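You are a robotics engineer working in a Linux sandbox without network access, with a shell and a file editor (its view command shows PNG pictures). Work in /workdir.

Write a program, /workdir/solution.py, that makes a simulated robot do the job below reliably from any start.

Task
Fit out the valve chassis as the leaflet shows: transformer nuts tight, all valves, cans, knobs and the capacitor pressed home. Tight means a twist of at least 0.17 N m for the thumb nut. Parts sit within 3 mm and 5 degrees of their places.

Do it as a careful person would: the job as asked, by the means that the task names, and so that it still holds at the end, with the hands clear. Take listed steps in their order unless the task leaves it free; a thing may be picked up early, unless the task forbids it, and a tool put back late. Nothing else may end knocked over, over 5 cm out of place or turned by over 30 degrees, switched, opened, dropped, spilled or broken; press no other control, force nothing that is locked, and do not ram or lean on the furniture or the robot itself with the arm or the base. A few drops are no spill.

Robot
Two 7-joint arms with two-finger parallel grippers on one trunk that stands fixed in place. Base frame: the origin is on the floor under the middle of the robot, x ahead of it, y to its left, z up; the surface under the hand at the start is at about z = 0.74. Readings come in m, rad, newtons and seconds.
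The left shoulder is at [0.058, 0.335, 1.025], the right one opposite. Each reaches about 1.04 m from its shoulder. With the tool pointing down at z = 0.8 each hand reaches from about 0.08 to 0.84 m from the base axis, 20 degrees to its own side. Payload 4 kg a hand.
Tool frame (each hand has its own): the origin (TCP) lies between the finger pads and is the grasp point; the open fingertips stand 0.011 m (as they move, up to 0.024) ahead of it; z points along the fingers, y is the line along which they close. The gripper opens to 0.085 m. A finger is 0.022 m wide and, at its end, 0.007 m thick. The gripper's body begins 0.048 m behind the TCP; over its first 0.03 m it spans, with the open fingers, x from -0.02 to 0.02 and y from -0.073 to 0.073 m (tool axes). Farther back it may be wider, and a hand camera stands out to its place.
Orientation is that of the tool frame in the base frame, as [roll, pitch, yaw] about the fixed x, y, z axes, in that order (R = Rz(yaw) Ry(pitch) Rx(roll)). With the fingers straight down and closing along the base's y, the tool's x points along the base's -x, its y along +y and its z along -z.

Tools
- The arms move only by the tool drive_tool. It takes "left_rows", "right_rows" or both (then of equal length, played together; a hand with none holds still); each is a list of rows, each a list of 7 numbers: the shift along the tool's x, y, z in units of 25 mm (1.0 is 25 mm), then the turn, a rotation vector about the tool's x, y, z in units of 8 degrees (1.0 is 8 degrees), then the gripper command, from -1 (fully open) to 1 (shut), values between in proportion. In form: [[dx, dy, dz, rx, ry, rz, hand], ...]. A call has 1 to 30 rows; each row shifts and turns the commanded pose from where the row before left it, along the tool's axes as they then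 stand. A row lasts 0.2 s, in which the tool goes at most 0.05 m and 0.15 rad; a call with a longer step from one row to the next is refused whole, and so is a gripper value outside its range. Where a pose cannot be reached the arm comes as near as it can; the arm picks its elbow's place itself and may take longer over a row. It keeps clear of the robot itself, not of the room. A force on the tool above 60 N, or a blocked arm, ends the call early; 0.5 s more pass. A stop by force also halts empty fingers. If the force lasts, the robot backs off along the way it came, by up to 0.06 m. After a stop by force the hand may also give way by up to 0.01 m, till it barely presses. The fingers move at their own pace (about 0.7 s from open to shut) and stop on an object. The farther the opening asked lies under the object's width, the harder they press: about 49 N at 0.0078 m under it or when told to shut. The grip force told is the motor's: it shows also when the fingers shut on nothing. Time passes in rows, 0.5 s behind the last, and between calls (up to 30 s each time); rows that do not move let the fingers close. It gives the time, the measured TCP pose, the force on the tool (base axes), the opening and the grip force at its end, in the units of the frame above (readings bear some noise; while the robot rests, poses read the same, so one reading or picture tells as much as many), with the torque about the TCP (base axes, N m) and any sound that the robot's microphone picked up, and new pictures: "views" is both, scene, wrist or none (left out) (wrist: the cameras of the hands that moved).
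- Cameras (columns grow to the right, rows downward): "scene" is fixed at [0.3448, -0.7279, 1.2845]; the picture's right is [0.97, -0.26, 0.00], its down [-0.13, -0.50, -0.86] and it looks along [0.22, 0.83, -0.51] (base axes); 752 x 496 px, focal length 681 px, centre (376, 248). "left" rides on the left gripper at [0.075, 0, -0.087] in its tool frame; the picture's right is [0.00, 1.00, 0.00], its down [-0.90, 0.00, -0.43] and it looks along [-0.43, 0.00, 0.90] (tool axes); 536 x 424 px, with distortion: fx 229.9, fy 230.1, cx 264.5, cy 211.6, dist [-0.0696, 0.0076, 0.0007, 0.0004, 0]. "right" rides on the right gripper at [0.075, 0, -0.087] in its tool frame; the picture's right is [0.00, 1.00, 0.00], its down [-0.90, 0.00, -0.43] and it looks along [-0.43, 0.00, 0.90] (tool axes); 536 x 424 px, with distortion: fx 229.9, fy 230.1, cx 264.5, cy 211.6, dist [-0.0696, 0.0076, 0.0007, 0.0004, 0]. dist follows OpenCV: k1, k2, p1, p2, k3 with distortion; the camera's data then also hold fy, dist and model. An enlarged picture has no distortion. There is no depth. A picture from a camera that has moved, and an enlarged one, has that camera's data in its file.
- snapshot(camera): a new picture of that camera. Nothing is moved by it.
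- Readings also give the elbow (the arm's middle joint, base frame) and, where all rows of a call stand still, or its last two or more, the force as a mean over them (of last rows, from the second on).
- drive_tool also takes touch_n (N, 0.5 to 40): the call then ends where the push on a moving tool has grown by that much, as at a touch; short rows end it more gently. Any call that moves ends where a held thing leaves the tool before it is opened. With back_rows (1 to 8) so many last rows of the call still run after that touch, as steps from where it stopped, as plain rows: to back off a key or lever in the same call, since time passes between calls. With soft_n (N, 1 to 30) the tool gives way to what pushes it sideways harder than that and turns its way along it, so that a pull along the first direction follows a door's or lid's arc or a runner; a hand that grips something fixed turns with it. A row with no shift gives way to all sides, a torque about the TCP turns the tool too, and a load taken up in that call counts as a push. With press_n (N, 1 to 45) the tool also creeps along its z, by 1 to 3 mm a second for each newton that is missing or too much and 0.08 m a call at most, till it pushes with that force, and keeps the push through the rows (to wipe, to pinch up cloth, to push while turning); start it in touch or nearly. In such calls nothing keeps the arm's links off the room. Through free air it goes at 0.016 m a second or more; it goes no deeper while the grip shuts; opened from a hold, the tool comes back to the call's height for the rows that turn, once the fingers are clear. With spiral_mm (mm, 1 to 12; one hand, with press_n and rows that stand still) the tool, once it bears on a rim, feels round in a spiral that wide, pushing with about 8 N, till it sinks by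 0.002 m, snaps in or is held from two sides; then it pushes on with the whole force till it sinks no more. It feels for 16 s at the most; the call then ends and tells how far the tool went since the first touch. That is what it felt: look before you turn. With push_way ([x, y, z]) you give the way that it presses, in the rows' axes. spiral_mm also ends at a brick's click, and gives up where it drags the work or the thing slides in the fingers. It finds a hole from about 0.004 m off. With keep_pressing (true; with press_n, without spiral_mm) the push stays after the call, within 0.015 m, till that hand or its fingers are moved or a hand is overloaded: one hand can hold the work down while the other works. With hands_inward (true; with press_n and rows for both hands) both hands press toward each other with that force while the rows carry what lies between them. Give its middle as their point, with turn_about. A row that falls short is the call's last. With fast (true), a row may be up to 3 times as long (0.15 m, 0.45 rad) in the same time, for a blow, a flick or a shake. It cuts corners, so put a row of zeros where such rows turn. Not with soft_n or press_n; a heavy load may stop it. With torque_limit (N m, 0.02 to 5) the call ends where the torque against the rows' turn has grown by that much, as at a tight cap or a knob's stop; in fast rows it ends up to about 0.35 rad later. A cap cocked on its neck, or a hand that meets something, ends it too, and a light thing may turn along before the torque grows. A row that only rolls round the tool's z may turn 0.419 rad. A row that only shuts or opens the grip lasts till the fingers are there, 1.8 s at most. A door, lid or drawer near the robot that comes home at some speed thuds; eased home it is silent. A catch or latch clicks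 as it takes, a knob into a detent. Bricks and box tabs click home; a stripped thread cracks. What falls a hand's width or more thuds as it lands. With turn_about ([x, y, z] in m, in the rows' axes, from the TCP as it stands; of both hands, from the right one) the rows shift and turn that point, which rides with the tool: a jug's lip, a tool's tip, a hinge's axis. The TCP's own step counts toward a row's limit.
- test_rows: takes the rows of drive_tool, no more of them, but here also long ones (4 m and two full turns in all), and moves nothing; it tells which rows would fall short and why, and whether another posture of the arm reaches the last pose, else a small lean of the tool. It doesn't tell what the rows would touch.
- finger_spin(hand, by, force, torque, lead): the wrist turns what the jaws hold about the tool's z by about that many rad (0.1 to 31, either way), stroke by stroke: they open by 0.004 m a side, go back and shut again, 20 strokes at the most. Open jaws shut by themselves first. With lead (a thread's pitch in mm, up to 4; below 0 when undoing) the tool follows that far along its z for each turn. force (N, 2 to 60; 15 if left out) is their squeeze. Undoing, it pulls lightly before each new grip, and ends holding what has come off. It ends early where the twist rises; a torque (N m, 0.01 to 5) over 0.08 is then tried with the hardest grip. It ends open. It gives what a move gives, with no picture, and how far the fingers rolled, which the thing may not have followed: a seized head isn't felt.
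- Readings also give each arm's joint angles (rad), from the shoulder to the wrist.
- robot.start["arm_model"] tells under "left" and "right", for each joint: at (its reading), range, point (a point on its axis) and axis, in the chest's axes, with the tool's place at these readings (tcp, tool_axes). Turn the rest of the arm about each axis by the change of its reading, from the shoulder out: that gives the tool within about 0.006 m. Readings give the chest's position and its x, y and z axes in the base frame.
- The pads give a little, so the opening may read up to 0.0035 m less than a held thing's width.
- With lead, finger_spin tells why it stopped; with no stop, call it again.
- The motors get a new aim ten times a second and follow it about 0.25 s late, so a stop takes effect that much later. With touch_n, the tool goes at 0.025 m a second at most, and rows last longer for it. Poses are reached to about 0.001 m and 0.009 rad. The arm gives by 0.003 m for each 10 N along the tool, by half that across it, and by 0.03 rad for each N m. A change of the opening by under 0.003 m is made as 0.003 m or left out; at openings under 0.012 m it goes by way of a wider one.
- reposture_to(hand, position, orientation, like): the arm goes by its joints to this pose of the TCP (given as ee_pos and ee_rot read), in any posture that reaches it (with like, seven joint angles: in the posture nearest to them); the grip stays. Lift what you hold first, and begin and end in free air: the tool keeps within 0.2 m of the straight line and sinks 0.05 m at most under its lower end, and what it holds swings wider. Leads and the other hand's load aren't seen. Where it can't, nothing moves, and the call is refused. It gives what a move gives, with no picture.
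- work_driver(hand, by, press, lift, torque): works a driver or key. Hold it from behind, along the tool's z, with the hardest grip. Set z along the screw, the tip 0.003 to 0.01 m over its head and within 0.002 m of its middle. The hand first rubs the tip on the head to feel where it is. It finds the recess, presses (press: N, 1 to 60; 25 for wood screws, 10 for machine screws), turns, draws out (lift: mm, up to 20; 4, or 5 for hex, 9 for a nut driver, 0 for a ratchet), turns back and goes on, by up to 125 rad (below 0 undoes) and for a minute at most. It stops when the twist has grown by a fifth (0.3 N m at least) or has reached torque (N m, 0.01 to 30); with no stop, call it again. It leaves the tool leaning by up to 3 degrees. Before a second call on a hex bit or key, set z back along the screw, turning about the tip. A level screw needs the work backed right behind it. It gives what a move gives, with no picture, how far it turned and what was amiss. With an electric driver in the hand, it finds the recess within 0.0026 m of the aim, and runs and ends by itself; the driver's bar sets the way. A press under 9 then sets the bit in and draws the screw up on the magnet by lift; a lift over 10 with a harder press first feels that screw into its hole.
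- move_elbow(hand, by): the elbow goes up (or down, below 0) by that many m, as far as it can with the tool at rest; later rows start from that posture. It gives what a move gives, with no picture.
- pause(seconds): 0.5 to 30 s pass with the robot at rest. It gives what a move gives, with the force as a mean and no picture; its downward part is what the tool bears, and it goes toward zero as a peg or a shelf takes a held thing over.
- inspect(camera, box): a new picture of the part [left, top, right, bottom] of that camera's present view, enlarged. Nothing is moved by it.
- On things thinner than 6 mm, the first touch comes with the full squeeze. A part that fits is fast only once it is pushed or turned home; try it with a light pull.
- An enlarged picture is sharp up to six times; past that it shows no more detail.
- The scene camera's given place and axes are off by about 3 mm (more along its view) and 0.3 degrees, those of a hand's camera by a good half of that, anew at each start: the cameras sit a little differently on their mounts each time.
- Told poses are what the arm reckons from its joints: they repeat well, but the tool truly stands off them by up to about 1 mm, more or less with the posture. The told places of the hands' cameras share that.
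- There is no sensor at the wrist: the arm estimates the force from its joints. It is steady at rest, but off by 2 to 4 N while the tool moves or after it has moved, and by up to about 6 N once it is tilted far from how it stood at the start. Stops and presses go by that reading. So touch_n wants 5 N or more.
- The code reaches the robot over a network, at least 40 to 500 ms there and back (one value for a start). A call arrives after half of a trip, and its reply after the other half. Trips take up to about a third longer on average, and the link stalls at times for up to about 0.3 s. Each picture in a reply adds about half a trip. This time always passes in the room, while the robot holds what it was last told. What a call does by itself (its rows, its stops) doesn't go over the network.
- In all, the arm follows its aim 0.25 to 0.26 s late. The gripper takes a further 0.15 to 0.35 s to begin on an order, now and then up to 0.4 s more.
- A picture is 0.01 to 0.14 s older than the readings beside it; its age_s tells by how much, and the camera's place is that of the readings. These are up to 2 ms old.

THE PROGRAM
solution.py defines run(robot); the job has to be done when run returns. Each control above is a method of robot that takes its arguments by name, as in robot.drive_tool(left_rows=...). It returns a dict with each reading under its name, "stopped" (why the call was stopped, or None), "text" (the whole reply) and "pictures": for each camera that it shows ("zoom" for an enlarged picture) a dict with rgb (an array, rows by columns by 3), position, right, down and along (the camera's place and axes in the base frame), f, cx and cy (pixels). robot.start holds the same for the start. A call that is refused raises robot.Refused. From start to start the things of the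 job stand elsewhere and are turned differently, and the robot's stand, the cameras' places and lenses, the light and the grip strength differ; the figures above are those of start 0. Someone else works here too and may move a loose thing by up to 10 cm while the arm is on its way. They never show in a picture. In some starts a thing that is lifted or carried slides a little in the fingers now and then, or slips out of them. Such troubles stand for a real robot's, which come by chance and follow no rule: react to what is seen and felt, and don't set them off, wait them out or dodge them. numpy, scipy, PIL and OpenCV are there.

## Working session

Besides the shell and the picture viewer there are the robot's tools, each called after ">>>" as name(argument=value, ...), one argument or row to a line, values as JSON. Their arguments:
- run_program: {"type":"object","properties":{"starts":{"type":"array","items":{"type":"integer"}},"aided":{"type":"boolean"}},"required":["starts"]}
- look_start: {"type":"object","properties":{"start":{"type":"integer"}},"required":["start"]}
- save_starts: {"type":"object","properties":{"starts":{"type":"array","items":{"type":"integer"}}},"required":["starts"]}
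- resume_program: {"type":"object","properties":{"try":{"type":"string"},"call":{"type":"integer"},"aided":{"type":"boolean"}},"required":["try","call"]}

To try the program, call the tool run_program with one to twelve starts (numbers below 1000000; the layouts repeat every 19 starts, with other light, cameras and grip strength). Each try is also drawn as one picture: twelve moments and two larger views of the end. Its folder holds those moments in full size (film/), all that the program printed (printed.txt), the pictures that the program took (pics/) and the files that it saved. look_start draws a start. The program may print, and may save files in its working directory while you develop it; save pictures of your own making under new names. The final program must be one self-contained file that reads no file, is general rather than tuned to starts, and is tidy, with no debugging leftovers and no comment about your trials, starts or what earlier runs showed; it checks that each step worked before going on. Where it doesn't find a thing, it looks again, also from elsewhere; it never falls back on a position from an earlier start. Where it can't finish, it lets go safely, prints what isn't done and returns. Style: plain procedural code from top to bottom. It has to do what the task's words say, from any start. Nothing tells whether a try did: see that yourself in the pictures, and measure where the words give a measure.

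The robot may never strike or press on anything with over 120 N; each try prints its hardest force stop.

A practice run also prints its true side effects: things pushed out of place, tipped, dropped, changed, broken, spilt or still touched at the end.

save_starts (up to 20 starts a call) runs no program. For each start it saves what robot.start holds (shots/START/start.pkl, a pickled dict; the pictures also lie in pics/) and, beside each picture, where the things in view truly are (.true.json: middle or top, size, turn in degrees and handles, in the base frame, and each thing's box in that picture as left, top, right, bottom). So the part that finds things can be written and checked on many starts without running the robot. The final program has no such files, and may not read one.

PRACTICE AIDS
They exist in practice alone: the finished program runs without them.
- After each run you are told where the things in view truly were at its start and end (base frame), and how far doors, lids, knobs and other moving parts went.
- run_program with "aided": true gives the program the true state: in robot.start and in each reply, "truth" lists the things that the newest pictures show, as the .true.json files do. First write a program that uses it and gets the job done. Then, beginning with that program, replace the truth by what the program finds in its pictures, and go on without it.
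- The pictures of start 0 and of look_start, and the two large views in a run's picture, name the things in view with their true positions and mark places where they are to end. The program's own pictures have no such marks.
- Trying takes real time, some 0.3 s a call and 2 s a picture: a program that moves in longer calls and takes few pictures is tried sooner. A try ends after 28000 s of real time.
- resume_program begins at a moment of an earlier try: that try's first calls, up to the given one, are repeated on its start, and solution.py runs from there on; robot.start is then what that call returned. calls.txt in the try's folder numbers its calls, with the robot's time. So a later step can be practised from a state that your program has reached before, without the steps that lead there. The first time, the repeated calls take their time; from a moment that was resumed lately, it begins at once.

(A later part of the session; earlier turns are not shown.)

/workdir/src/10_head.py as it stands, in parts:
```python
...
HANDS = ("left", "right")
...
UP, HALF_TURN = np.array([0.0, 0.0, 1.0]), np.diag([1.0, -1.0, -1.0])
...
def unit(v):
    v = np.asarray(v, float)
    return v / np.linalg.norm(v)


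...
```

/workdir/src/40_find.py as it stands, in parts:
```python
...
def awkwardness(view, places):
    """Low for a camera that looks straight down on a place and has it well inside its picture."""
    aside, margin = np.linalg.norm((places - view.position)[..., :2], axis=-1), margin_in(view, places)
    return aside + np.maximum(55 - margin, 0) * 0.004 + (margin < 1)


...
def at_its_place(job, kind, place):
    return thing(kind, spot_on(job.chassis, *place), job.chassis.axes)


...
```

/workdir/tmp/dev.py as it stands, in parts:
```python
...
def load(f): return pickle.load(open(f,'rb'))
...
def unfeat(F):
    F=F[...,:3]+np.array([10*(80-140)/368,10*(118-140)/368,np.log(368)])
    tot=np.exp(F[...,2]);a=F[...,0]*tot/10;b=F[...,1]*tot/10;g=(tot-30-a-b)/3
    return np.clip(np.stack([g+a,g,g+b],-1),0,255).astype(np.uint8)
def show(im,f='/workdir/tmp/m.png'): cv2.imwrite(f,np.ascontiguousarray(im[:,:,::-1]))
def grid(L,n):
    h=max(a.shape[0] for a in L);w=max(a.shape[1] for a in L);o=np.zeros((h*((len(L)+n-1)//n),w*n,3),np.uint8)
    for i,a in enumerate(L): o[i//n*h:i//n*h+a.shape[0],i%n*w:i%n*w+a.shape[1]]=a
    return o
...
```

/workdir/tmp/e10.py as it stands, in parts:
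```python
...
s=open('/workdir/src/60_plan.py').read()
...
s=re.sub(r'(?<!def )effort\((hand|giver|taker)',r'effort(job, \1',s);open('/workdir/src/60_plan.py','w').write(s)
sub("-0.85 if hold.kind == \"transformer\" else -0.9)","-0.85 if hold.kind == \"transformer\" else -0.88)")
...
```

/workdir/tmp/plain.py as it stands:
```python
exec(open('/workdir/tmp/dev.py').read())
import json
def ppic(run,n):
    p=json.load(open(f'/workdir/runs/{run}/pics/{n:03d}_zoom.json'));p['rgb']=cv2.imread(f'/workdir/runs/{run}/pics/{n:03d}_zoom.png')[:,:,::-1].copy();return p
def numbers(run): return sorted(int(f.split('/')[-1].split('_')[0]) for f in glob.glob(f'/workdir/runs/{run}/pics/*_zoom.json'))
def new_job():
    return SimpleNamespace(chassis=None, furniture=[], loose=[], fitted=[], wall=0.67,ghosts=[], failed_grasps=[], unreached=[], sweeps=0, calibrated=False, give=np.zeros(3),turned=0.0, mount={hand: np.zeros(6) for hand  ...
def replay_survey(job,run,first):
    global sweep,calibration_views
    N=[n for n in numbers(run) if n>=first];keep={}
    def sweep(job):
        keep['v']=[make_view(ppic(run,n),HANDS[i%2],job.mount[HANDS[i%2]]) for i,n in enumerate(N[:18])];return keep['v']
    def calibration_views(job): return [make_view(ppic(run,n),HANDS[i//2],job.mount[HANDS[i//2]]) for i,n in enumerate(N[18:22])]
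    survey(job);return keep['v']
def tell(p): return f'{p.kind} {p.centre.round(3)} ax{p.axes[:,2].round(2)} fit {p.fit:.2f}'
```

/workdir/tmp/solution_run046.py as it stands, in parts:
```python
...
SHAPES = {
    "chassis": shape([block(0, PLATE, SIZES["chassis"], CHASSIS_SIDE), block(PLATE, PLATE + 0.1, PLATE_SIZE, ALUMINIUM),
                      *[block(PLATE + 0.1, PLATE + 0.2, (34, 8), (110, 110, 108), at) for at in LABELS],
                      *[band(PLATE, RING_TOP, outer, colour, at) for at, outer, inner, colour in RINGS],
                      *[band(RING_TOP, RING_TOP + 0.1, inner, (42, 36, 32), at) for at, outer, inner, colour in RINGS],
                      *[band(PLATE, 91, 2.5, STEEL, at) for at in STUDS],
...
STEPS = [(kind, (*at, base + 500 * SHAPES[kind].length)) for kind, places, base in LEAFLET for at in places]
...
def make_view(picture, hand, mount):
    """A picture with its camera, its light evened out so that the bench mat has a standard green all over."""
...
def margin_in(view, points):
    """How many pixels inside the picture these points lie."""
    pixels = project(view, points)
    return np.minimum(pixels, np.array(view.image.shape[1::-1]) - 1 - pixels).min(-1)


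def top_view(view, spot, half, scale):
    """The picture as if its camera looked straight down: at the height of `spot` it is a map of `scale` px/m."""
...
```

>>> run_program(
  starts=[428,424,426,429,433,430],
  aided=true,
)

```text
start 428: the program ran to its end; ended at 1083 s after 569 calls; force stops 0; side effects: none; picture: runs/050_start428/film.png
truly, at the start (base frame, m): valve chassis middle [0.467, 0.119, 0.785], turned 49.0 degrees; mains transformer middle [0.67, 0.511, 0.758], turned 90.0 degrees; small valve middle [0.706, -0.346, 0.749], turned 91.0 degrees; small valve middle [0.709, -0.003, 0.749], turned 63.0 degrees; small valve middle [0.758, -0.303, 0.749], turned 65.0 degrees; tall valve middle [0.748, -0.185, 0.751], turned -133.0 degrees; tall valve middle [0.487, -0.267, 0.751], turned -146.0 degrees; tall valve middle [0.633, -0.373, 0.751], turned -163.0 degrees; large valve middle [0.842, -0.218, 0.755], turned 134.0 degrees; copper coil can middle [0.862, 0.419, 0.753], turned -27.0 degrees; copper coil can middle [0.689, 0.306, 0.753], turned 123.0 degrees; smoothing capacitor middle [0.478, 0.542, 0.755], turned 42.0 degrees; screening can middle [0.731, 0.153, 0.753], turned -75.0 degrees; screening can middle [0.471, -0.102, 0.753], turned 93.0 degrees; screening can middle [0.704, -0.249, 0.769], turned -97.0 degrees; control knob middle [0.716, 0.413, 0.749], turned -75.0 degrees
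truly, at the end (base frame, m): valve chassis middle [0.467, 0.119, 0.785], turned 49.0 degrees; mains transformer middle [0.67, 0.511, 0.758], turned 90.0 degrees; small valve middle [0.442, 0.088, 0.813], turned -93.0 degrees; small valve middle [0.546, 0.209, 0.813], turned -68.0 degrees; small valve middle [0.494, 0.148, 0.813], turned -93.0 degrees; tall valve middle [0.748, -0.185, 0.751], turned -133.0 degrees; tall valve middle [0.487, -0.267, 0.751], turned -146.0 degrees; tall valve middle [0.633, -0.373, 0.751], turned -163.0 degrees; large valve middle [0.403, 0.125, 0.832], turned -93.0 degrees; copper coil can middle [0.862, 0.419, 0.753], turned -27.0 degrees; copper coil can middle [0.689, 0.306, 0.753], turned 123.0 degrees; smoothing capacitor middle [0.478, 0.542, 0.755], turned 42.0 degrees; screening can middle [0.547, 0.209, 0.816], turned 169.0 degrees; screening can middle [0.494, 0.148, 0.816], turned 169.0 degrees; screening can middle [0.442, 0.088, 0.816], turned -27.0 degrees; control knob middle [0.716, 0.413, 0.749], turned -75.0 degrees
Setback: test.
Setback: the screening can is no longer where it was.
Setback: the screening can does not find its socket.
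Setback: the screening can does not find its socket.
Setback: test.
Setback: the screening can does not find its socket.
Setback: test.

start 424: the program ran to its end; ended at 1567 s after 796 calls; force stops 0; side effects: none; picture: runs/050_start424/film.png
truly, at the start (base frame, m): valve chassis middle [0.519, 0.024, 0.785], turned -3.0 degrees; mains transformer middle [0.846, 0.338, 0.758], turned 90.0 degrees; small valve middle [0.659, -0.169, 0.749], turned 101.0 degrees; small valve middle [0.477, -0.116, 0.749], turned -175.0 degrees; small valve middle [0.495, -0.217, 0.749], turned -42.0 degrees; tall valve middle [0.593, -0.461, 0.751], turned 32.0 degrees; tall valve middle [0.699, -0.427, 0.751], turned -139.0 degrees; tall valve middle [0.495, -0.27, 0.751], turned 145.0 degrees; large valve middle [0.769, -0.176, 0.755], turned 27.0 degrees; copper coil can middle [0.514, 0.315, 0.753], turned 88.0 degrees; copper coil can middle [0.485, 0.185, 0.753], turned 57.0 degrees; smoothing capacitor middle [0.371, 0.236, 0.755], turned -135.0 degrees; screening can middle [0.831, -0.334, 0.753], turned -48.0 degrees; screening can middle [0.717, -0.306, 0.753], turned 161.0 degrees; screening can middle [0.738, -0.08, 0.753], turned 157.0 degrees; control knob middle [0.769, 0.009, 0.749], turned -29.0 degrees
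truly, at the end (base frame, m): valve chassis middle [0.518, 0.023, 0.785], turned -3.0 degrees; mains transformer middle [0.412, 0.055, 0.804], turned 177.0 degrees; small valve middle [0.478, 0.023, 0.813], turned -102.0 degrees; small valve middle [0.477, -0.116, 0.749], turned -175.0 degrees; small valve middle [0.495, -0.217, 0.749], turned -42.0 degrees; tall valve middle [0.593, -0.461, 0.751], turned 32.0 degrees; tall valve middle [0.699, -0.427, 0.751], turned -139.0 degrees; tall valve middle [0.495, -0.27, 0.751], turned 145.0 degrees; large valve middle [0.769, -0.176, 0.755], turned 27.0 degrees; copper coil can middle [0.514, 0.315, 0.753], turned 88.0 degrees; copper coil can middle [0.485, 0.185, 0.753], turned 57.0 degrees; smoothing capacitor middle [0.371, 0.236, 0.755], turned -135.0 degrees; screening can middle [0.831, -0.334, 0.753], turned -48.0 degrees; screening can middle [0.338, -0.262, 0.769], turned -167.0 degrees; screening can middle [0.478, 0.023, 0.816], turned -21.0 degrees; control knob middle [0.769, 0.009, 0.749], turned -29.0 degrees
Setback: test.
Setback: test.
Setback: test.
Setback: the screening can does not find its socket.
Setback: the screening can does not come up.
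Setback: the screening can is no longer where it was.
Setback: the screening can does not find its socket.
Setback: the screening can does not find its socket.
Setback: the screening can does not find its socket.
Setback: the screening can does not find its socket.
Setback: the screening can does not find its socket.
Setback: something is in the way of the fingers.

start 426: the program ran to its end; ended at 986 s after 452 calls; force stops 0; side effects: none; picture: runs/050_start426/film.png
truly, at the start (base frame, m): valve chassis middle [0.59, 0.0, 0.785], turned -90.0 degrees; mains transformer middle [0.708, 0.21, 0.758], turned -154.0 degrees; small valve middle [0.725, -0.153, 0.749], turned -34.0 degrees; small valve middle [0.751, -0.298, 0.749], turned -12.0 degrees; small valve middle [0.711, -0.328, 0.749], turned -38.0 degrees; tall valve middle [0.747, -0.429, 0.751], turned 155.0 degrees; tall valve middle [0.762, -0.04, 0.751], turned 8.0 degrees; tall valve middle [0.8, -0.269, 0.751], turned 161.0 degrees; large valve middle [0.373, -0.309, 0.755], turned -26.0 degrees; copper coil can middle [0.521, 0.204, 0.753], turned -29.0 degrees; copper coil can middle [0.517, 0.45, 0.753], turned 175.0 degrees; smoothing capacitor middle [0.716, 0.32, 0.755], turned -10.0 degrees; screening can middle [0.737, 0.051, 0.753], turned 93.0 degrees; screening can middle [0.747, -0.1, 0.753], turned -77.0 degrees; screening can middle [0.751, -0.353, 0.753], turned 10.0 degrees; control knob middle [0.752, 0.381, 0.749], turned -47.0 degrees
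truly, at the end (base frame, m): valve chassis middle [0.588, 0.001, 0.785], turned -90.0 degrees; mains transformer middle [0.708, 0.21, 0.758], turned -154.0 degrees; small valve middle [0.586, 0.041, 0.813], turned -56.0 degrees; small valve middle [0.751, -0.298, 0.749], turned -12.0 degrees; small valve middle [0.711, -0.328, 0.749], turned -38.0 degrees; tall valve middle [0.64, -0.019, 0.824], turned -19.0 degrees; tall valve middle [0.762, -0.04, 0.751], turned 8.0 degrees; tall valve middle [0.8, -0.269, 0.751], turned 161.0 degrees; large valve middle [0.639, 0.039, 0.832], turned -126.0 degrees; copper coil can middle [0.521, 0.204, 0.753], turned -29.0 degrees; copper coil can middle [0.586, 0.001, 0.816], turned 146.0 degrees; smoothing capacitor middle [0.534, 0.109, 0.82], turned -170.0 degrees; screening can middle [0.737, 0.051, 0.753], turned 93.0 degrees; screening can middle [0.747, -0.1, 0.753], turned -77.0 degrees; screening can middle [0.751, -0.353, 0.753], turned 10.0 degrees; control knob middle [0.531, -0.019, 0.799], turned 60.0 degrees
Setback: test.
Setback: test.
Setback: test.
Setback: test.
Setback: the small valve does not come up.
Setback: test.
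Setback: test.

start 429: the program ran to its end; ended at 789 s after 426 calls; force stops 0; side effects: none; picture: runs/050_start429/film.png
truly, at the start (base frame, m): valve chassis middle [0.528, 0.115, 0.785], turned -65.0 degrees; mains transformer middle [0.756, 0.463, 0.758], turned 178.0 degrees; small valve middle [0.688, -0.177, 0.749], turned 79.0 degrees; small valve middle [0.753, -0.198, 0.749], turned -91.0 degrees; small valve middle [0.482, -0.288, 0.749], turned 132.0 degrees; tall valve middle [0.744, -0.28, 0.751], turned 74.0 degrees; tall valve middle [0.738, -0.114, 0.751], turned 176.0 degrees; tall valve middle [0.729, -0.327, 0.751], turned 133.0 degrees; large valve middle [0.506, -0.384, 0.755], turned 120.0 degrees; copper coil can middle [0.795, 0.365, 0.753], turned -121.0 degrees; copper coil can middle [0.674, 0.521, 0.753], turned 72.0 degrees; smoothing capacitor middle [0.516, 0.571, 0.755], turned 88.0 degrees; screening can middle [0.828, -0.164, 0.753], turned -132.0 degrees; screening can middle [0.73, 0.029, 0.753], turned 168.0 degrees; screening can middle [0.741, -0.38, 0.753], turned 135.0 degrees; control knob middle [0.715, 0.143, 0.749], turned -50.0 degrees
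truly, at the end (base frame, m): valve chassis middle [0.527, 0.114, 0.785], turned -65.0 degrees; mains transformer middle [0.756, 0.463, 0.758], turned 178.0 degrees; small valve middle [0.508, 0.149, 0.813], turned -163.0 degrees; small valve middle [0.753, -0.198, 0.749], turned -91.0 degrees; small valve middle [0.482, -0.288, 0.749], turned 132.0 degrees; tall valve middle [0.583, 0.118, 0.824], turned -133.0 degrees; tall valve middle [0.738, -0.114, 0.751], turned 176.0 degrees; tall valve middle [0.729, -0.327, 0.751], turned 133.0 degrees; large valve middle [0.558, 0.17, 0.832], turned -87.0 degrees; copper coil can middle [0.795, 0.365, 0.753], turned -121.0 degrees; copper coil can middle [0.525, 0.113, 0.816], turned 161.0 degrees; smoothing capacitor middle [0.432, 0.188, 0.82], turned 145.0 degrees; screening can middle [0.828, -0.164, 0.753], turned -132.0 degrees; screening can middle [0.73, 0.029, 0.753], turned 168.0 degrees; screening can middle [0.741, -0.38, 0.753], turned 135.0 degrees; control knob middle [0.715, 0.143, 0.749], turned -50.0 degrees
Setback: test.
Setback: test.
Setback: test.
Setback: the small valve does not snap in.
Setback: test.
Setback: test.

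start 433: the program ran to its end; ended at 714 s after 360 calls; force stops 0; side effects: none; picture: runs/050_start433/film.png
truly, at the start (base frame, m): valve chassis middle [0.593, 0.096, 0.785], turned -90.0 degrees; mains transformer middle [0.719, 0.457, 0.758], turned -85.0 degrees; small valve middle [0.497, -0.141, 0.749], turned 179.0 degrees; small valve middle [0.638, -0.397, 0.749], turned -157.0 degrees; small valve middle [0.675, -0.144, 0.749], turned 168.0 degrees; tall valve middle [0.513, -0.261, 0.751], turned 175.0 degrees; tall valve middle [0.733, -0.103, 0.751], turned -63.0 degrees; tall valve middle [0.705, -0.372, 0.751], turned -47.0 degrees; large valve middle [0.342, -0.091, 0.755], turned -170.0 degrees; copper coil can middle [0.464, 0.505, 0.753], turned 133.0 degrees; copper coil can middle [0.485, 0.3, 0.753], turned -4.0 degrees; smoothing capacitor middle [0.655, 0.328, 0.755], turned 117.0 degrees; screening can middle [0.914, -0.147, 0.753], turned 131.0 degrees; screening can middle [0.812, -0.152, 0.769], turned -114.0 degrees; screening can middle [0.778, -0.225, 0.753], turned 87.0 degrees; control knob middle [0.74, 0.229, 0.749], turned 18.0 degrees
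truly, at the end (base frame, m): valve chassis middle [0.593, 0.096, 0.785], turned -90.0 degrees; mains transformer middle [0.719, 0.457, 0.758], turned -85.0 degrees; small valve middle [0.591, 0.055, 0.813], turned 142.0 degrees; small valve middle [0.591, 0.136, 0.813], turned -83.0 degrees; small valve middle [0.675, -0.144, 0.749], turned 168.0 degrees; tall valve middle [0.513, -0.261, 0.751], turned 175.0 degrees; tall valve middle [0.733, -0.103, 0.751], turned -63.0 degrees; tall valve middle [0.705, -0.372, 0.751], turned -47.0 degrees; large valve middle [0.342, -0.091, 0.755], turned -170.0 degrees; copper coil can middle [0.591, 0.096, 0.816], turned 140.0 degrees; copper coil can middle [0.591, 0.016, 0.816], turned 159.0 degrees; smoothing capacitor middle [0.655, 0.328, 0.755], turned 117.0 degrees; screening can middle [0.914, -0.147, 0.753], turned 131.0 degrees; screening can middle [0.591, 0.136, 0.816], turned -79.0 degrees; screening can middle [0.591, 0.056, 0.816], turned -153.0 degrees; control knob middle [0.74, 0.229, 0.749], turned 18.0 degrees
Setback: test.
Setback: the screening can is no longer where it was.
Setback: test.
Setback: test.
Setback: test.

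start 430: the program ran to its end; ended at 644 s after 272 calls; force stops 0; side effects: none; picture: runs/050_start430/film.png
truly, at the start (base frame, m): valve chassis middle [0.572, 0.131, 0.785], turned -177.0 degrees; mains transformer middle [0.788, 0.356, 0.758], turned 110.0 degrees; small valve middle [0.736, -0.289, 0.749], turned 76.0 degrees; small valve middle [0.554, -0.338, 0.749], turned 111.0 degrees; small valve middle [0.639, -0.394, 0.749], turned 68.0 degrees; tall valve middle [0.748, -0.158, 0.751], turned 88.0 degrees; tall valve middle [0.524, -0.056, 0.751], turned -135.0 degrees; tall valve middle [0.757, -0.231, 0.751], turned -101.0 degrees; large valve middle [0.735, -0.071, 0.755], turned 133.0 degrees; copper coil can middle [0.852, 0.515, 0.753], turned 22.0 degrees; copper coil can middle [0.883, 0.42, 0.753], turned 122.0 degrees; smoothing capacitor middle [0.469, 0.473, 0.755], turned -167.0 degrees; screening can middle [0.492, -0.156, 0.753], turned 68.0 degrees; screening can middle [0.797, -0.412, 0.753], turned 60.0 degrees; screening can middle [0.84, -0.277, 0.753], turned -81.0 degrees; control knob middle [0.696, 0.461, 0.749], turned 106.0 degrees
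truly, at the end (base frame, m): valve chassis middle [0.572, 0.131, 0.785], turned -177.0 degrees; mains transformer middle [0.682, 0.112, 0.804], turned 3.0 degrees; small valve middle [0.612, 0.135, 0.813], turned -94.0 degrees; small valve middle [0.554, -0.338, 0.749], turned 111.0 degrees; small valve middle [0.639, -0.394, 0.749], turned 68.0 degrees; tall valve middle [0.748, -0.158, 0.751], turned 88.0 degrees; tall valve middle [0.524, -0.056, 0.751], turned -135.0 degrees; tall valve middle [0.757, -0.231, 0.751], turned -101.0 degrees; large valve middle [0.735, -0.071, 0.755], turned 133.0 degrees; copper coil can middle [0.852, 0.515, 0.753], turned 22.0 degrees; copper coil can middle [0.883, 0.42, 0.753], turned 122.0 degrees; smoothing capacitor middle [0.469, 0.473, 0.755], turned -167.0 degrees; screening can middle [0.612, 0.135, 0.816], turned -132.0 degrees; screening can middle [0.4, -0.06, 0.769], turned -136.0 degrees; screening can middle [0.84, -0.277, 0.753], turned -81.0 degrees; control knob middle [0.696, 0.461, 0.749], turned 106.0 degrees
Setback: test.
Setback: test.
Setback: the screening can does not find its socket.
```

```bash
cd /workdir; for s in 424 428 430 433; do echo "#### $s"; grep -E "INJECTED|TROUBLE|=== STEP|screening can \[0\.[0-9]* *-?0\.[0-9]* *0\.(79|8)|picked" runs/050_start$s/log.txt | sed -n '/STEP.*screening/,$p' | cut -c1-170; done
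```

```text
#### 424
=== STEP 3 screening can call 165 real 561
  picked right cost 1.1 way 0.0 aside False hold screening can [0.0115 0.     0.0125] ax[1. 0. 0.] fit -1.00 recv screening can [-0.      0.      0.0275] ax[ 0.  0. -1.] 
--- INJECTED doubted
!!! TROUBLE test
=== STEP 3 screening can call 216 real 685
  picked right cost 2.0 way 0.6 aside False hold screening can [ 0.0111 -0.      0.0181] ax[0.97 0.   0.26] fit -1.00 recv screening can [-0.      0.      0.0305] ax[ 0. 
!!! TROUBLE the screening can does not find its socket
   screening can [0.4781 0.0222 0.816 ] ax[0. 0. 1.] fit 0.66
=== STEP 3 screening can call 299 real 855
  before screening can [0.4781 0.0222 0.816 ] ax[0. 0. 1.] fit 0.66
  after  screening can [0.4671 0.0369 0.816 ] ax[ 0.  0. -1.] fit 0.66
  before screening can [0.4671 0.0369 0.816 ] ax[ 0.  0. -1.] fit 0.66
  after  screening can [0.4672 0.037  0.816 ] ax[ 0.  0. -1.] fit 0.66
  picked right cost 5.3 way 1.8 aside False hold screening can [-0.0187 -0.      0.0208] ax[-0.71  0.    0.71] fit -1.00 recv screening can [-0.      0.      0.0275] ax[ 
!!! TROUBLE the screening can does not come up
   screening can [0.4753 0.023  0.816 ] ax[0. 0. 1.] fit 0.56
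=== STEP 3 screening can call 338 real 949
  before screening can [0.4753 0.023  0.816 ] ax[0. 0. 1.] fit 0.56
  after  screening can [0.4653 0.0346 0.816 ] ax[ 0.  0. -1.] fit 0.56
  before screening can [0.4653 0.0346 0.816 ] ax[ 0.  0. -1.] fit 0.56
!!! TROUBLE the screening can is no longer where it was
=== STEP 3 screening can call 369 real 1020
  picked left cost 0.0 way 0.0 aside False hold screening can [0.     0.     0.0285] ax[ 0.  0. -1.] fit -1.00 recv None
!!! TROUBLE the screening can does not find its socket
=== STEP 3 screening can call 442 real 1166
  picked left cost 0.0 way 0.0 aside False hold screening can [0.     0.     0.0285] ax[ 0.  0. -1.] fit -1.00 recv None
!!! TROUBLE the screening can does not find its socket
=== STEP 3 screening can call 515 real 1307
  picked left cost 0.0 way 0.0 aside False hold screening can [0.     0.     0.0285] ax[ 0.  0. -1.] fit -1.00 recv None
!!! TROUBLE the screening can does not find its socket
=== STEP 3 screening can call 589 real 1447
  picked left cost 0.0 way 0.0 aside False hold screening can [0.     0.     0.0285] ax[ 0.  0. -1.] fit -1.00 recv None
!!! TROUBLE the screening can does not find its socket
=== STEP 3 screening can call 662 real 1581
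  picked left cost 0.0 way 0.0 aside False hold screening can [0.     0.     0.0285] ax[ 0.  0. -1.] fit -1.00 recv None
!!! TROUBLE the screening can does not find its socket
   screening can [0.4757 0.0228 0.816 ] ax[0. 0. 1.] fit 0.56
=== STEP 3 screening can call 735 real 1720
  before screening can [0.4757 0.0228 0.816 ] ax[0. 0. 1.] fit 0.56
  after  screening can [0.4655 0.0342 0.816 ] ax[ 0.  0. -1.] fit 0.56
  before screening can [0.4655 0.0342 0.816 ] ax[ 0.  0. -1.] fit 0.56
  after  screening can [0.4652 0.0393 0.816 ] ax[ 0.  0. -1.] fit 0.56
  picked right cost 4.6 way 1.8 aside False hold screening can [0.0187 0.     0.0208] ax[0.71 0.   0.71] fit -1.00 recv screening can [-0.      0.      0.0275] ax[ 0.  0.
!!! TROUBLE something is in the way of the fingers
=== STEP 3 screening can call 780 real 1814
  picked left cost 0.0 way 0.0 aside False hold screening can [0.     0.     0.0285] ax[ 0.  0. -1.] fit -1.00 recv None
#### 428
=== STEP 4 screening can call 129 real 315
  picked right cost 0.2 way 0.0 aside False hold screening can [0.     0.     0.0285] ax[ 0.  0. -1.] fit -1.00 recv None
--- INJECTED unpressed
!!! TROUBLE test
   screening can [0.4425 0.0874 0.8145] ax[0. 0. 1.] fit 0.71
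=== STEP 4 screening can call 169 real 404
  before screening can [0.4425 0.0874 0.8145] ax[0. 0. 1.] fit 0.71
!!! TROUBLE the screening can is no longer where it was
=== STEP 4 screening can call 199 real 478
  picked left cost 1.2 way 0.0 aside False hold screening can [0.0115 0.     0.0125] ax[ 1. -0.  0.] fit -1.00 recv screening can [-0.      0.      0.0275] ax[ 0.  0. -1.
!!! TROUBLE the screening can does not find its socket
=== STEP 4 screening can call 281 real 683
  picked left cost 0.0 way 0.0 aside False hold screening can [0.     0.     0.0285] ax[ 0.  0. -1.] fit -1.00 recv None
!!! TROUBLE the screening can does not find its socket
   screening can [0.4428 0.0869 0.8145] ax[0. 0. 1.] fit 0.72
=== STEP 4 screening can call 354 real 834
  before screening can [0.4428 0.0869 0.8145] ax[0. 0. 1.] fit 0.72
  after  screening can [0.4417 0.0871 0.8145] ax[0. 0. 1.] fit 0.72
  picked left cost 2.1 way 0.0 aside False hold screening can [0.     0.     0.0285] ax[ 0.  0. -1.] fit -1.00 recv None
=== STEP 5 screening can call 369 real 882
  picked left cost 0.0 way 0.0 aside False hold screening can [0.     0.     0.0285] ax[ 0.  0. -1.] fit -1.00 recv None
--- INJECTED unpressed
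!!! TROUBLE test
=== STEP 5 screening can call 409 real 964
  picked left cost 2.6 way 0.0 aside False hold screening can [-0.0115 -0.      0.0125] ax[-1. -0. -0.] fit -1.00 recv screening can [-0.      0.      0.0275] ax[ 0.  0. 
!!! TROUBLE the screening can does not find its socket
   screening can [0.495  0.1472 0.816 ] ax[0. 0. 1.] fit 0.73
=== STEP 5 screening can call 490 real 1133
  before screening can [0.495  0.1472 0.816 ] ax[0. 0. 1.] fit 0.73
  after  screening can [0.4947 0.1478 0.816 ] ax[0. 0. 1.] fit 0.73
  picked left cost 2.1 way 0.0 aside False hold screening can [0.     0.     0.0285] ax[ 0.  0. -1.] fit -1.00 recv None
=== STEP 6 screening can call 505 real 1177
  picked left cost 0.0 way 0.0 aside False hold screening can [0.     0.     0.0285] ax[ 0.  0. -1.] fit -1.00 recv None
--- INJECTED unpressed
!!! TROUBLE test
   screening can [0.5472 0.2081 0.8145] ax[0. 0. 1.] fit 0.76
=== STEP 6 screening can call 545 real 1248
  before screening can [0.5472 0.2081 0.8145] ax[0. 0. 1.] fit 0.76
  after  screening can [0.5457 0.2089 0.8145] ax[0. 0. 1.] fit 0.76
  picked left cost 2.1 way 0.0 aside False hold screening can [0.     0.     0.0285] ax[ 0.  0. -1.] fit -1.00 recv None
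#### 430
=== STEP 3 screening can call 125 real 481
  picked right cost 1.5 way 0.0 aside False hold screening can [-0.0115 -0.      0.0125] ax[-1.  0.  0.] fit -1.00 recv screening can [-0.      0.      0.0275] ax[ 0.  0.
--- INJECTED unpressed
!!! TROUBLE test
=== STEP 3 screening can call 173 real 581
  picked right cost 3.0 way 1.5 aside False hold screening can [-0.0115  0.      0.0182] ax[-1. -0.  0.] fit -1.00 recv screening can [-0.      0.      0.0275] ax[ 0.  0.
!!! TROUBLE the screening can does not find its socket
   screening can [0.6112 0.1363 0.816 ] ax[0. 0. 1.] fit 0.77
=== STEP 3 screening can call 256 real 741
  before screening can [0.6112 0.1363 0.816 ] ax[0. 0. 1.] fit 0.77
  after  screening can [0.6106 0.1361 0.816 ] ax[0. 0. 1.] fit 0.77
  picked left cost 2.2 way 0.0 aside False hold screening can [0.     0.     0.0285] ax[ 0.  0. -1.] fit -1.00 recv None
#### 433
=== STEP 2 screening can call 80 real 217
  picked right cost 1.5 way 0.6 aside False hold screening can [-0.0069 -0.      0.0276] ax[ 0.26  0.   -0.97] fit -1.00 recv None
--- INJECTED unpressed
!!! TROUBLE test
   screening can [0.6096 0.1258 0.8145] ax[ 0.  0. -1.] fit 0.57
=== STEP 2 screening can call 120 real 297
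  before screening can [0.6096 0.1258 0.8145] ax[ 0.  0. -1.] fit 0.57
!!! TROUBLE the screening can is no longer where it was
   screening can [0.5907 0.1366 0.816 ] ax[0. 0. 1.] fit 0.80
=== STEP 2 screening can call 150 real 367
  before screening can [0.5907 0.1366 0.816 ] ax[0. 0. 1.] fit 0.80
  after  screening can [0.5903 0.1365 0.816 ] ax[0. 0. 1.] fit 0.80
  picked left cost 2.1 way 0.0 aside False hold screening can [0.     0.     0.0285] ax[ 0.  0. -1.] fit -1.00 recv None
=== STEP 3 screening can call 167 real 414
  picked right cost 2.6 way 1.5 aside False hold screening can [0.0115 0.     0.0182] ax[1. 0. 0.] fit -1.00 recv screening can [-0.      0.      0.0275] ax[ 0.  0. -1.] 
--- INJECTED unpressed
!!! TROUBLE test
   screening can [0.59   0.0565 0.8145] ax[0. 0. 1.] fit 0.54
=== STEP 3 screening can call 217 real 522
  before screening can [0.59   0.0565 0.8145] ax[0. 0. 1.] fit 0.54
  after  screening can [0.5902 0.0568 0.8145] ax[0. 0. 1.] fit 0.54
  picked left cost 2.2 way 0.0 aside False hold screening can [0.     0.     0.0285] ax[ 0.  0. -1.] fit -1.00 recv None
=== STEP 4 coil can call 232 real 568
  picked left cost 3.3 way 0.0 aside False hold coil can [0.013  0.     0.0125] ax[1. 0. 0.] fit -1.00 recv coil can [-0.     0.     0.026] ax[ 0.  0. -1.] fit -1.00
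--- INJECTED unpressed
!!! TROUBLE test
=== STEP 4 coil can call 281 real 674
  picked left cost 2.2 way 0.0 aside False hold coil can [0.    0.    0.027] ax[ 0.  0. -1.] fit -1.00 recv None
=== STEP 5 coil can call 296 real 711
  picked left cost 2.8 way 0.0 aside False hold coil can [-0.013  -0.      0.0125] ax[-1.  0.  0.] fit -1.00 recv coil can [-0.     0.     0.026] ax[ 0.  0. -1.] fit -1.0
--- INJECTED unpressed
!!! TROUBLE test
=== STEP 5 coil can call 344 real 813
  picked right cost 2.4 way 0.0 aside False hold coil can [0.    0.    0.027] ax[ 0.  0. -1.] fit -1.00 recv None
```

```bash
cd /workdir && cat > tmp/ring.py <<'EOF'
exec(open('/workdir/tmp/plain.py').read())
import re
def ring(view,can):
    face = top_view(view, can.centre + UP * SHAPES[can.kind].length / 2, 0.0165, 2000).image
    shade = cv2.blur(face @ np.float32([0.3, 0, 1]), (5, 5))
    r = np.abs(np.hypot(*np.indices((23, 23)) - 11) - 11) < 0.6
    m=(cv2.erode(shade, np.uint8(r)) - shade)[13:-13, 13:-13];y,x=np.unravel_index(m.argmax(),m.shape)
    return m.max(),np.hypot(x-20,y-20)/2,face
R=[];IM=[]
def note(name,job,views,capped):
    for kind,place in job.fitted:
        if kind!='small valve': continue
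        step=next(s for s in STEPS if s[0]=='screening can' and s[1][:2]==place[:2]);can=at_its_place(job,*step)
        cap=capped(can,step)
        if cap is None: continue
        V=sorted(views,key=lambda v:awkwardness(v,can.centre+.03*UP))[:3];S=[ring(v,can) for v in V]
        R.append((name,cap,[round(float(s[0]),2) for s in S],[round(float(s[1]),1) for s in S],[round(float(unit(v.position-can.centre)[2]),2) for v in V],[int(margin_in(v,can.centre+.03*UP)) for v in V]));IM.append([s[2] for s in S])
for f in sorted(f for f in glob.glob('/workdir/runs/0*/survey*.pkl') if int(f.split('/')[-2][:3])>=30):
    try: job=SimpleNamespace(**{"unreached":[],**load(f)})
    except Exception: continue
    if not any(k=='small valve' for k,_ in job.fitted): continue
    r=f.rsplit('/',1)[0];n=int(f[-7:-4]);T=[t for t in glob.glob(r+'/truth*.pkl') if n-30<=int(t[-7:-4])<=n]
    T=[x for t in T for x in load(t) if x['name']=='screening can']
    def capped(can,step):
        if step in job.fitted: return True
        if not T and not glob.glob(r+'/truth*.pkl'): return None if STEPS[min(len(job.fitted),17)][0]=='screening can' else False
        return any(np.linalg.norm(np.array(t['centre'])-can.centre)<.006 for t in T)
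    note(r.split('/')[-1]+f[-7:-4],job,job.views,capped)
job=load('/workdir/tmp/j428.pkl');run='046_start428'
for first in (362,447,522,596,671,745,821,895,969):
    N=[n for n in numbers(run) if n>=first];views=[make_view(ppic(run,n),HANDS[i%2],job.mount[HANDS[i%2]]) for i,n in enumerate(N[:18])]
    note(f'428_{first}',job,views,lambda can,step:step==STEPS[11])
pickle.dump((R,IM),open('/workdir/tmp/ring.pkl','wb'))
for cap in (True,False):
    E=[r for r in R if r[1]==cap];print(cap,len(E),'first view',np.percentile([r[2][0] for r in E],[0,1,5,50,95,99,100]).round(2))
    for r in sorted(E,key=lambda r:r[2][0]*(1 if cap else -1))[:8]: print('  ',r)
EOF
python3 tmp/ring.py; cat src/60_plan.py | sed -n '/^def plan_pick/,/^def /p;/^def obstacles/,/^def /p;/^def ways_to/,/^def /p'
```

```text
True 132 first view [0.5  0.52 0.55 0.66 0.82 0.96 1.02]
   ('037_start332341', True, [0.5, 0.6, 0.0], [0.0, 0.0, 14.1], [0.98, 0.88, 0.79], [50, 32, -67])
   ('030_start217514', True, [0.52, 0.65, 0.0], [0.5, 1.1, 13.5], [0.93, 0.89, 0.87], [82, 32, -45])
   ('038_start347433', True, [0.53, 0.73, 0.0], [0.0, 0.5, 14.1], [1.0, 0.89, 0.83], [20, 47, -61])
   ('030_start217471', True, [0.54, 0.09, 0.0], [0.7, 9.0, 14.1], [0.99, 0.89, 0.85], [179, 2, -50])
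   ('032_start300478', True, [0.54, 0.7, 0.0], [0.7, 0.5, 14.1], [0.94, 0.93, 0.78], [109, 64, -72])
   ('036_start329276', True, [0.54, 0.78, 0.0], [0.5, 0.7, 14.1], [0.99, 0.93, 0.75], [141, 46, -8])
   ('050_start433150', True, [0.54, 0.9, 0.0], [0.0, 1.8, 14.1], [0.98, 0.91, 0.81], [184, 19, -74])
   ('030_start217514', True, [0.56, 0.0, 0.0], [0.7, 14.1, 14.1], [0.97, 0.9, 0.82], [137, -82, -80])
False 66 first view [0.03 0.07 0.16 0.4  0.68 0.79 0.82]
   ('042_start363269', False, [0.82, 0.0, 0.0], [5.4, 10.3, 14.1], [0.93, 0.95, 0.82], [82, -32, -54])
   ('428_447', False, [0.78, 0.22, 0.0], [9.6, 11.0, 14.1], [0.99, 0.86, 0.73], [138, -1, -13])
   ('428_522', False, [0.7, 0.01, 0.36], [10.1, 11.4, 6.1], [0.97, 0.85, 0.88], [68, 12, -1])
   ('033_start320342', False, [0.69, 0.0, 0.0], [9.7, 14.1, 14.1], [0.98, 0.83, 0.77], [185, -39, -44])
   ('428_447', False, [0.66, 0.29, 0.67], [5.0, 10.0, 2.7], [0.84, 0.9, 0.93], [55, 37, 27])
   ('428_969', False, [0.64, 0.09, 0.37], [10.1, 2.2, 11.7], [0.97, 0.85, 0.88], [70, 15, -2])
   ('428_362', False, [0.63, 0.16, 0.0], [8.3, 7.8, 14.1], [1.0, 0.9, 0.83], [23, 48, -68])
   ('050_start428490', False, [0.62, 0.69, 0.25], [4.7, 2.5, 10.0], [0.84, 0.93, 0.9], [53, 32, 38])
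def plan_pick(job, part, place):
    """The best hand and grasp for a part. Where none leads on to `place`, the part is to be put aside first."""
    solids, best, memo = solids_round(job, part), SimpleNamespace(cost=np.inf), {}
    for way in grasps(job, part):
        for hand in HANDS if way.cost < best.cost else ():
            hover, lifted = backed_off(way.pose, 0.065), shifted(way.pose, 0.025 * UP)
            distance, angle = apart(job.aim[hand], hover)
            cost = way.cost + effort(job, hand, way.pose, hover, lifted) + overreach(hand, lifted, part.kind)
            cost += min(8 * distance + 4 * angle, 1.0) + 0.1 * angle
            if cost < best.cost:
                hold = hold_of(part, way.pose)
                further, receiving = onward(job, hand, hold, place, memo) if place else (np.inf, None)
                cost += min(further, DETOUR) + (10 - 10 * tipped(hold)[2, 2] if capsized(part) else 0)
            if cost < best.cost:
                cost += crowding(clearance(hand_points(way.pose, way.opening), solids))
            if cost < best.cost:
                best = SimpleNamespace(cost=cost, part=part, hand=hand, way=way, hover=hover, hold=hold,
                                       receiving=receiving, aside=further > DETOUR)
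    return best


def plan_nudge(job, part):
```

```bash
cd /workdir && cat > tmp/ring2.py <<'EOF'
exec(open('/workdir/tmp/dev.py').read())
R,IM=load('/workdir/tmp/ring.pkl')
def circle(r): return np.uint8(np.abs(np.hypot(*np.indices((2*r+1,)*2)-r)-r)<.6)
def score(face,outer,w):
    shade=cv2.blur(face@np.float32([.3,0,1]),(5,5));lo=cv2.erode(shade,circle(11))
    return (lo-np.maximum(shade,cv2.dilate(shade,circle(outer))))[w:-w,w:-w].max()
for outer in (18,20,22):
  for w in (13,22):
    S=np.array([score(im[0],outer,w) for im in IM]);C=np.array([r[1] for r in R])
    print(outer,w,'capped',np.sort(S[C])[:5].round(2),'bare',np.sort(S[~C])[-5:].round(2))
o=np.argsort([score(im[0],20,22) for im in IM]);C=np.array([r[1] for r in R])
L=[cv2.resize(unfeat(IM[i][0]),None,fx=2,fy=2) for i in [*o[C[o]][:10],*o[~C[o]][-10:]]];show(grid(L,10))
EOF
python3 tmp/ring2.py; cat src/60_plan.py | sed -n '1,140p'
```

```text
18 13 capped [0.27 0.41 0.44 0.44 0.45] bare [-0.02 -0.01 -0.01 -0.01 -0.01]
18 22 capped [0.27 0.41 0.44 0.44 0.45] bare [-0.59 -0.49 -0.47 -0.44 -0.3 ]
20 13 capped [0.29 0.45 0.45 0.47 0.48] bare [-0.02 -0.01 -0.01 -0.01 -0.01]
20 22 capped [0.29 0.45 0.45 0.47 0.48] bare [-0.59 -0.49 -0.47 -0.44 -0.34]
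22 13 capped [0.29 0.44 0.46 0.46 0.46] bare [-0.02 -0.01 -0.01 -0.01 -0.01]
22 22 capped [0.29 0.44 0.46 0.46 0.46] bare [-0.6  -0.49 -0.46 -0.44 -0.37]


# ---------------------------------------------------------------- choosing grasps

def hold_of(part, pose):
    """A part's place in the frame of the tool that takes it. The jaws centre it and turn it square to themselves."""
    position, axes = pose
    own = axes.T @ part.axes
    if part.kind != "transformer" and abs(own[1, 2]) < 0.5:
        own = tool_axes(np.cross([0, 1, 0], own[:, 2]), own[:, 2])
    across = own[:, np.abs(own[1]).argmax()]
    squaring = turn(swing(across, np.round(across[1]) * np.array([0, 1, 0])))
    return thing(part.kind, (part.centre - position) @ axes * [1, 0, 1], squaring @ own)


def carrying(hold, centre, axes):
    """The tool pose that puts a held part at this place."""
    tool = axes @ hold.axes.T
    return centre - tool @ hold.centre, tool


def carried(hold, pose):
    return thing(hold.kind, pose[0] + pose[1] @ hold.centre, pose[1] @ hold.axes)


def tipped(hold):
    """How a held part stands when the tool leans as far as it may toward righting it."""
    leaning = [tool_axes(heading(0), -UP) @ turn([0, lean, 0]) @ hold.axes for lean in (-np.pi / 4, np.pi / 4)]
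    return max(leaning, key=lambda axes: axes[2, 2])


def grip_lines(part):
    """Where the jaws can close on a part: a cost, the point between them, their direction and the width there."""
    model, axis = SHAPES[part.kind], part.axes[:, 2]
    if part.kind == "transformer":
        return [(2.0 * (half > 0.03), part.centre, sign * way, 2 * half)
                for half, way in zip(solids_of(part)[0][2], part.axes.T) if abs(way[2]) < 0.5 for sign in (1, -1)]
    if not is_lying(part):
        point = part.centre + UP * (model.length / 2 - model.dome - 0.003)
        return [(0.0, point, heading(angle), 2 * model.radius) for angle in np.radians(np.arange(0, 360, 20))]
    across = np.cross(UP, axis)
    near_base = model.length / 2 if part.kind in FLAT_PARTS else max(model.length - model.dome - 0.041, 0.01)
    places = [(0.0, near_base), (0.7, near_base + 0.007), (1.0, max(near_base - 0.012, 0.009)),
              (1.2, model.length / 2), (1.5, model.length - model.dome - 0.008)]
    lines = [(cost, part.centre + (place - model.length / 2) * axis, sign * across, 2 * model.radius)
             for (cost, place), sign in product(places, (1, -1))]
    if model.length < FULL_OPEN - 0.008:
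        for aside, skew, sign in product((0, -0.004, 0.004, -0.007, 0.007), (0, -0.2, 0.2), (1, -1)):
            cost = 3.0 + 200 * abs(aside) + 8 * abs(skew)
            lines.append((cost, part.centre + aside * across, sign * yawed(skew) @ axis, model.length))
    return lines


def grasps(job, part):
    """The ways to take a part that keep the fingertips off what it rests on, the plainest first."""
    floor, ways = floor_at(job, part.centre), []
    for cost, point, closing, width in grip_lines(part):
        round_across = is_lying(part) and part.kind != "transformer" and abs(closing @ part.axes[:, 2]) < 0.5
        rolls = (0, -12, 12, -22, 22) if round_across else (0,)
        upright = tool_axes(np.cross(UP, closing), -UP)
        for roll, pitch, slack in product(rolls, (0, -15, 15, -30, 30, -45, 45), (0.014, 0.007)):
            axes = upright @ turn([np.radians(roll), 0, 0]) @ turn([0, np.radians(pitch), 0])
            opening = min(width + slack, FULL_OPEN)
            droop = 0.011 * abs(axes[2, 0]) + (opening / 2 + 0.008) * abs(axes[2, 1])
            deep = min((point[2] - floor - 0.0015 - droop) / -axes[2, 2], 0.015 if is_lying(part) else 0.022)
            for depth, shallow in ((deep, 0.0), (0.004 if is_lying(part) else 0.6 * deep, 1.0)):
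                if 0.003 <= depth <= deep:
                    pose = point + axes[:, 2] * (depth - tip_ahead(width)), axes
                    failures = sum(alike(pose, failed, 0.006, 0.15) for failed in job.failed_grasps)
                    total = cost + abs(pitch) / 25 + abs(roll) / 8 + shallow + (slack < 0.01) + 3 * failures
                    ways.append(SimpleNamespace(cost=total, pose=pose, opening=opening, width=width))
    return sorted(ways, key=lambda way: way.cost)


def crowding(room):
    return np.inf if room < 0.0015 else 4 * max(0.0, 1 - room / 0.006)


def effort(job, hand, *poses):
    """A cost for poses near the arm's limits, or near one that it has failed to reach."""
    load = strain(hand, *poses)
    failures = sum(alike(pose, goal, 0.05, 0.3) for pose in poses for goal in job.unreached)
    return np.inf if load > 1 else 2 * load + 2 * (load > 0.96) + 3 * failures


def overreach(hand, pose, kind):
    """A cost for holding a part so far out that the arm would sag under it."""
    return 150 * apart(pose, within_reach(hand, pose, kind))[0]


def hover_rise(job, kind, place):
    """How far above its place a part has to be to pass over all that stands on the chassis."""
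    highest = max([91] + [z + 500 * SHAPES[other].length for other, (_, _, z) in job.fitted])
    return (highest + 16 - place[2]) / 1000 + SHAPES[kind].length / 2


def best_placing(job, hand, hold, place):
    """The best turn, about the upright, in which a held part can be brought home; and its cost."""
    best = np.inf, None
    if hold.axes[2, 2] > (-0.999 if hold.kind == "nut" else -0.85 if hold.kind == "transformer" else -0.88):
        return best
    solids, rise = obstacles(job), hover_rise(job, hold.kind, place)
    opening = 2 * SHAPES[hold.kind].radius + 0.008 if abs(hold.axes[1, 1]) < 0.5 or hold.kind != "transformer" else 0.08
    for angle in np.radians(np.arange(0, 360, 180 if hold.kind == "transformer" else 15)):
        pose = carrying(hold, spot_on(job.chassis, *place), job.chassis.axes @ yawed(angle))
        above = shifted(pose, (rise - 0.01) * UP)
        cost = effort(job, hand, pose, above) + overreach(hand, above, hold.kind) + 0.2 * abs(posture(hand, pose)[2])
        if cost < best[0]:
            lowest = shifted(pose, 0.006 * UP) if hold.kind == "nut" else pose
            cost += crowding(clearance(hand_points(lowest, opening), solids) - 0.001)
            best = min(best, (cost, angle), key=lambda option: option[0])
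    return best


def best_receiving(job, hand, kind, taken, place):
    """The best hold from above, on a part whose lower `taken` metres lie in the other hand; and its cost."""
    model, best = SHAPES[kind], (np.inf, None)
    shaft, pads = model.length - model.dome, UP * (tip_ahead(2 * model.radius) - 0.008)
    for lean, grip in product(np.radians([0, -8, 8, -16, 16, -24, 24]), (0.026, 0.018)):
        tips = max(shaft - grip, taken + 0.011 * abs(np.sin(lean)))
        held = shaft - tips
        cost = 10 * abs(lean) + 120 * (0.026 - held)
        if cost < best[0] and held > 0.008:
            axes = turn([0, np.pi + lean, 0])
            hold = thing(kind, pads + axes[:, 2] * (model.length / 2 - tips - 0.008), axes)
            best = min(best, (cost + best_placing(job, hand, hold, place)[0], hold), key=lambda option: option[0])
    return best


def onward(job, hand, hold, place, memo):
    """What can follow a grasp: its cost, and the hold for the other hand if the part is to be handed over."""
    slope, model = hold.axes[2, 2], SHAPES[hold.kind]
    if hold.kind not in FLAT_PARTS and -0.05 < slope < 0.75 and abs(hold.axes[1, 2]) < 0.5:
        crossing = model.length / 2 - hold.centre[0] / hold.axes[0, 2]
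        key = hand, round(crossing + 0.015 + 0.01 * slope, 3)
        if key not in memo:
            memo[key] = best_receiving(job, OTHER[hand], hold.kind, key[1], place)
        return 1 + memo[key][0], memo[key][1]
    key = hand, *np.round(hold.centre, 3), *np.round(hold.axes.ravel(), 2)
    if key not in memo:
```

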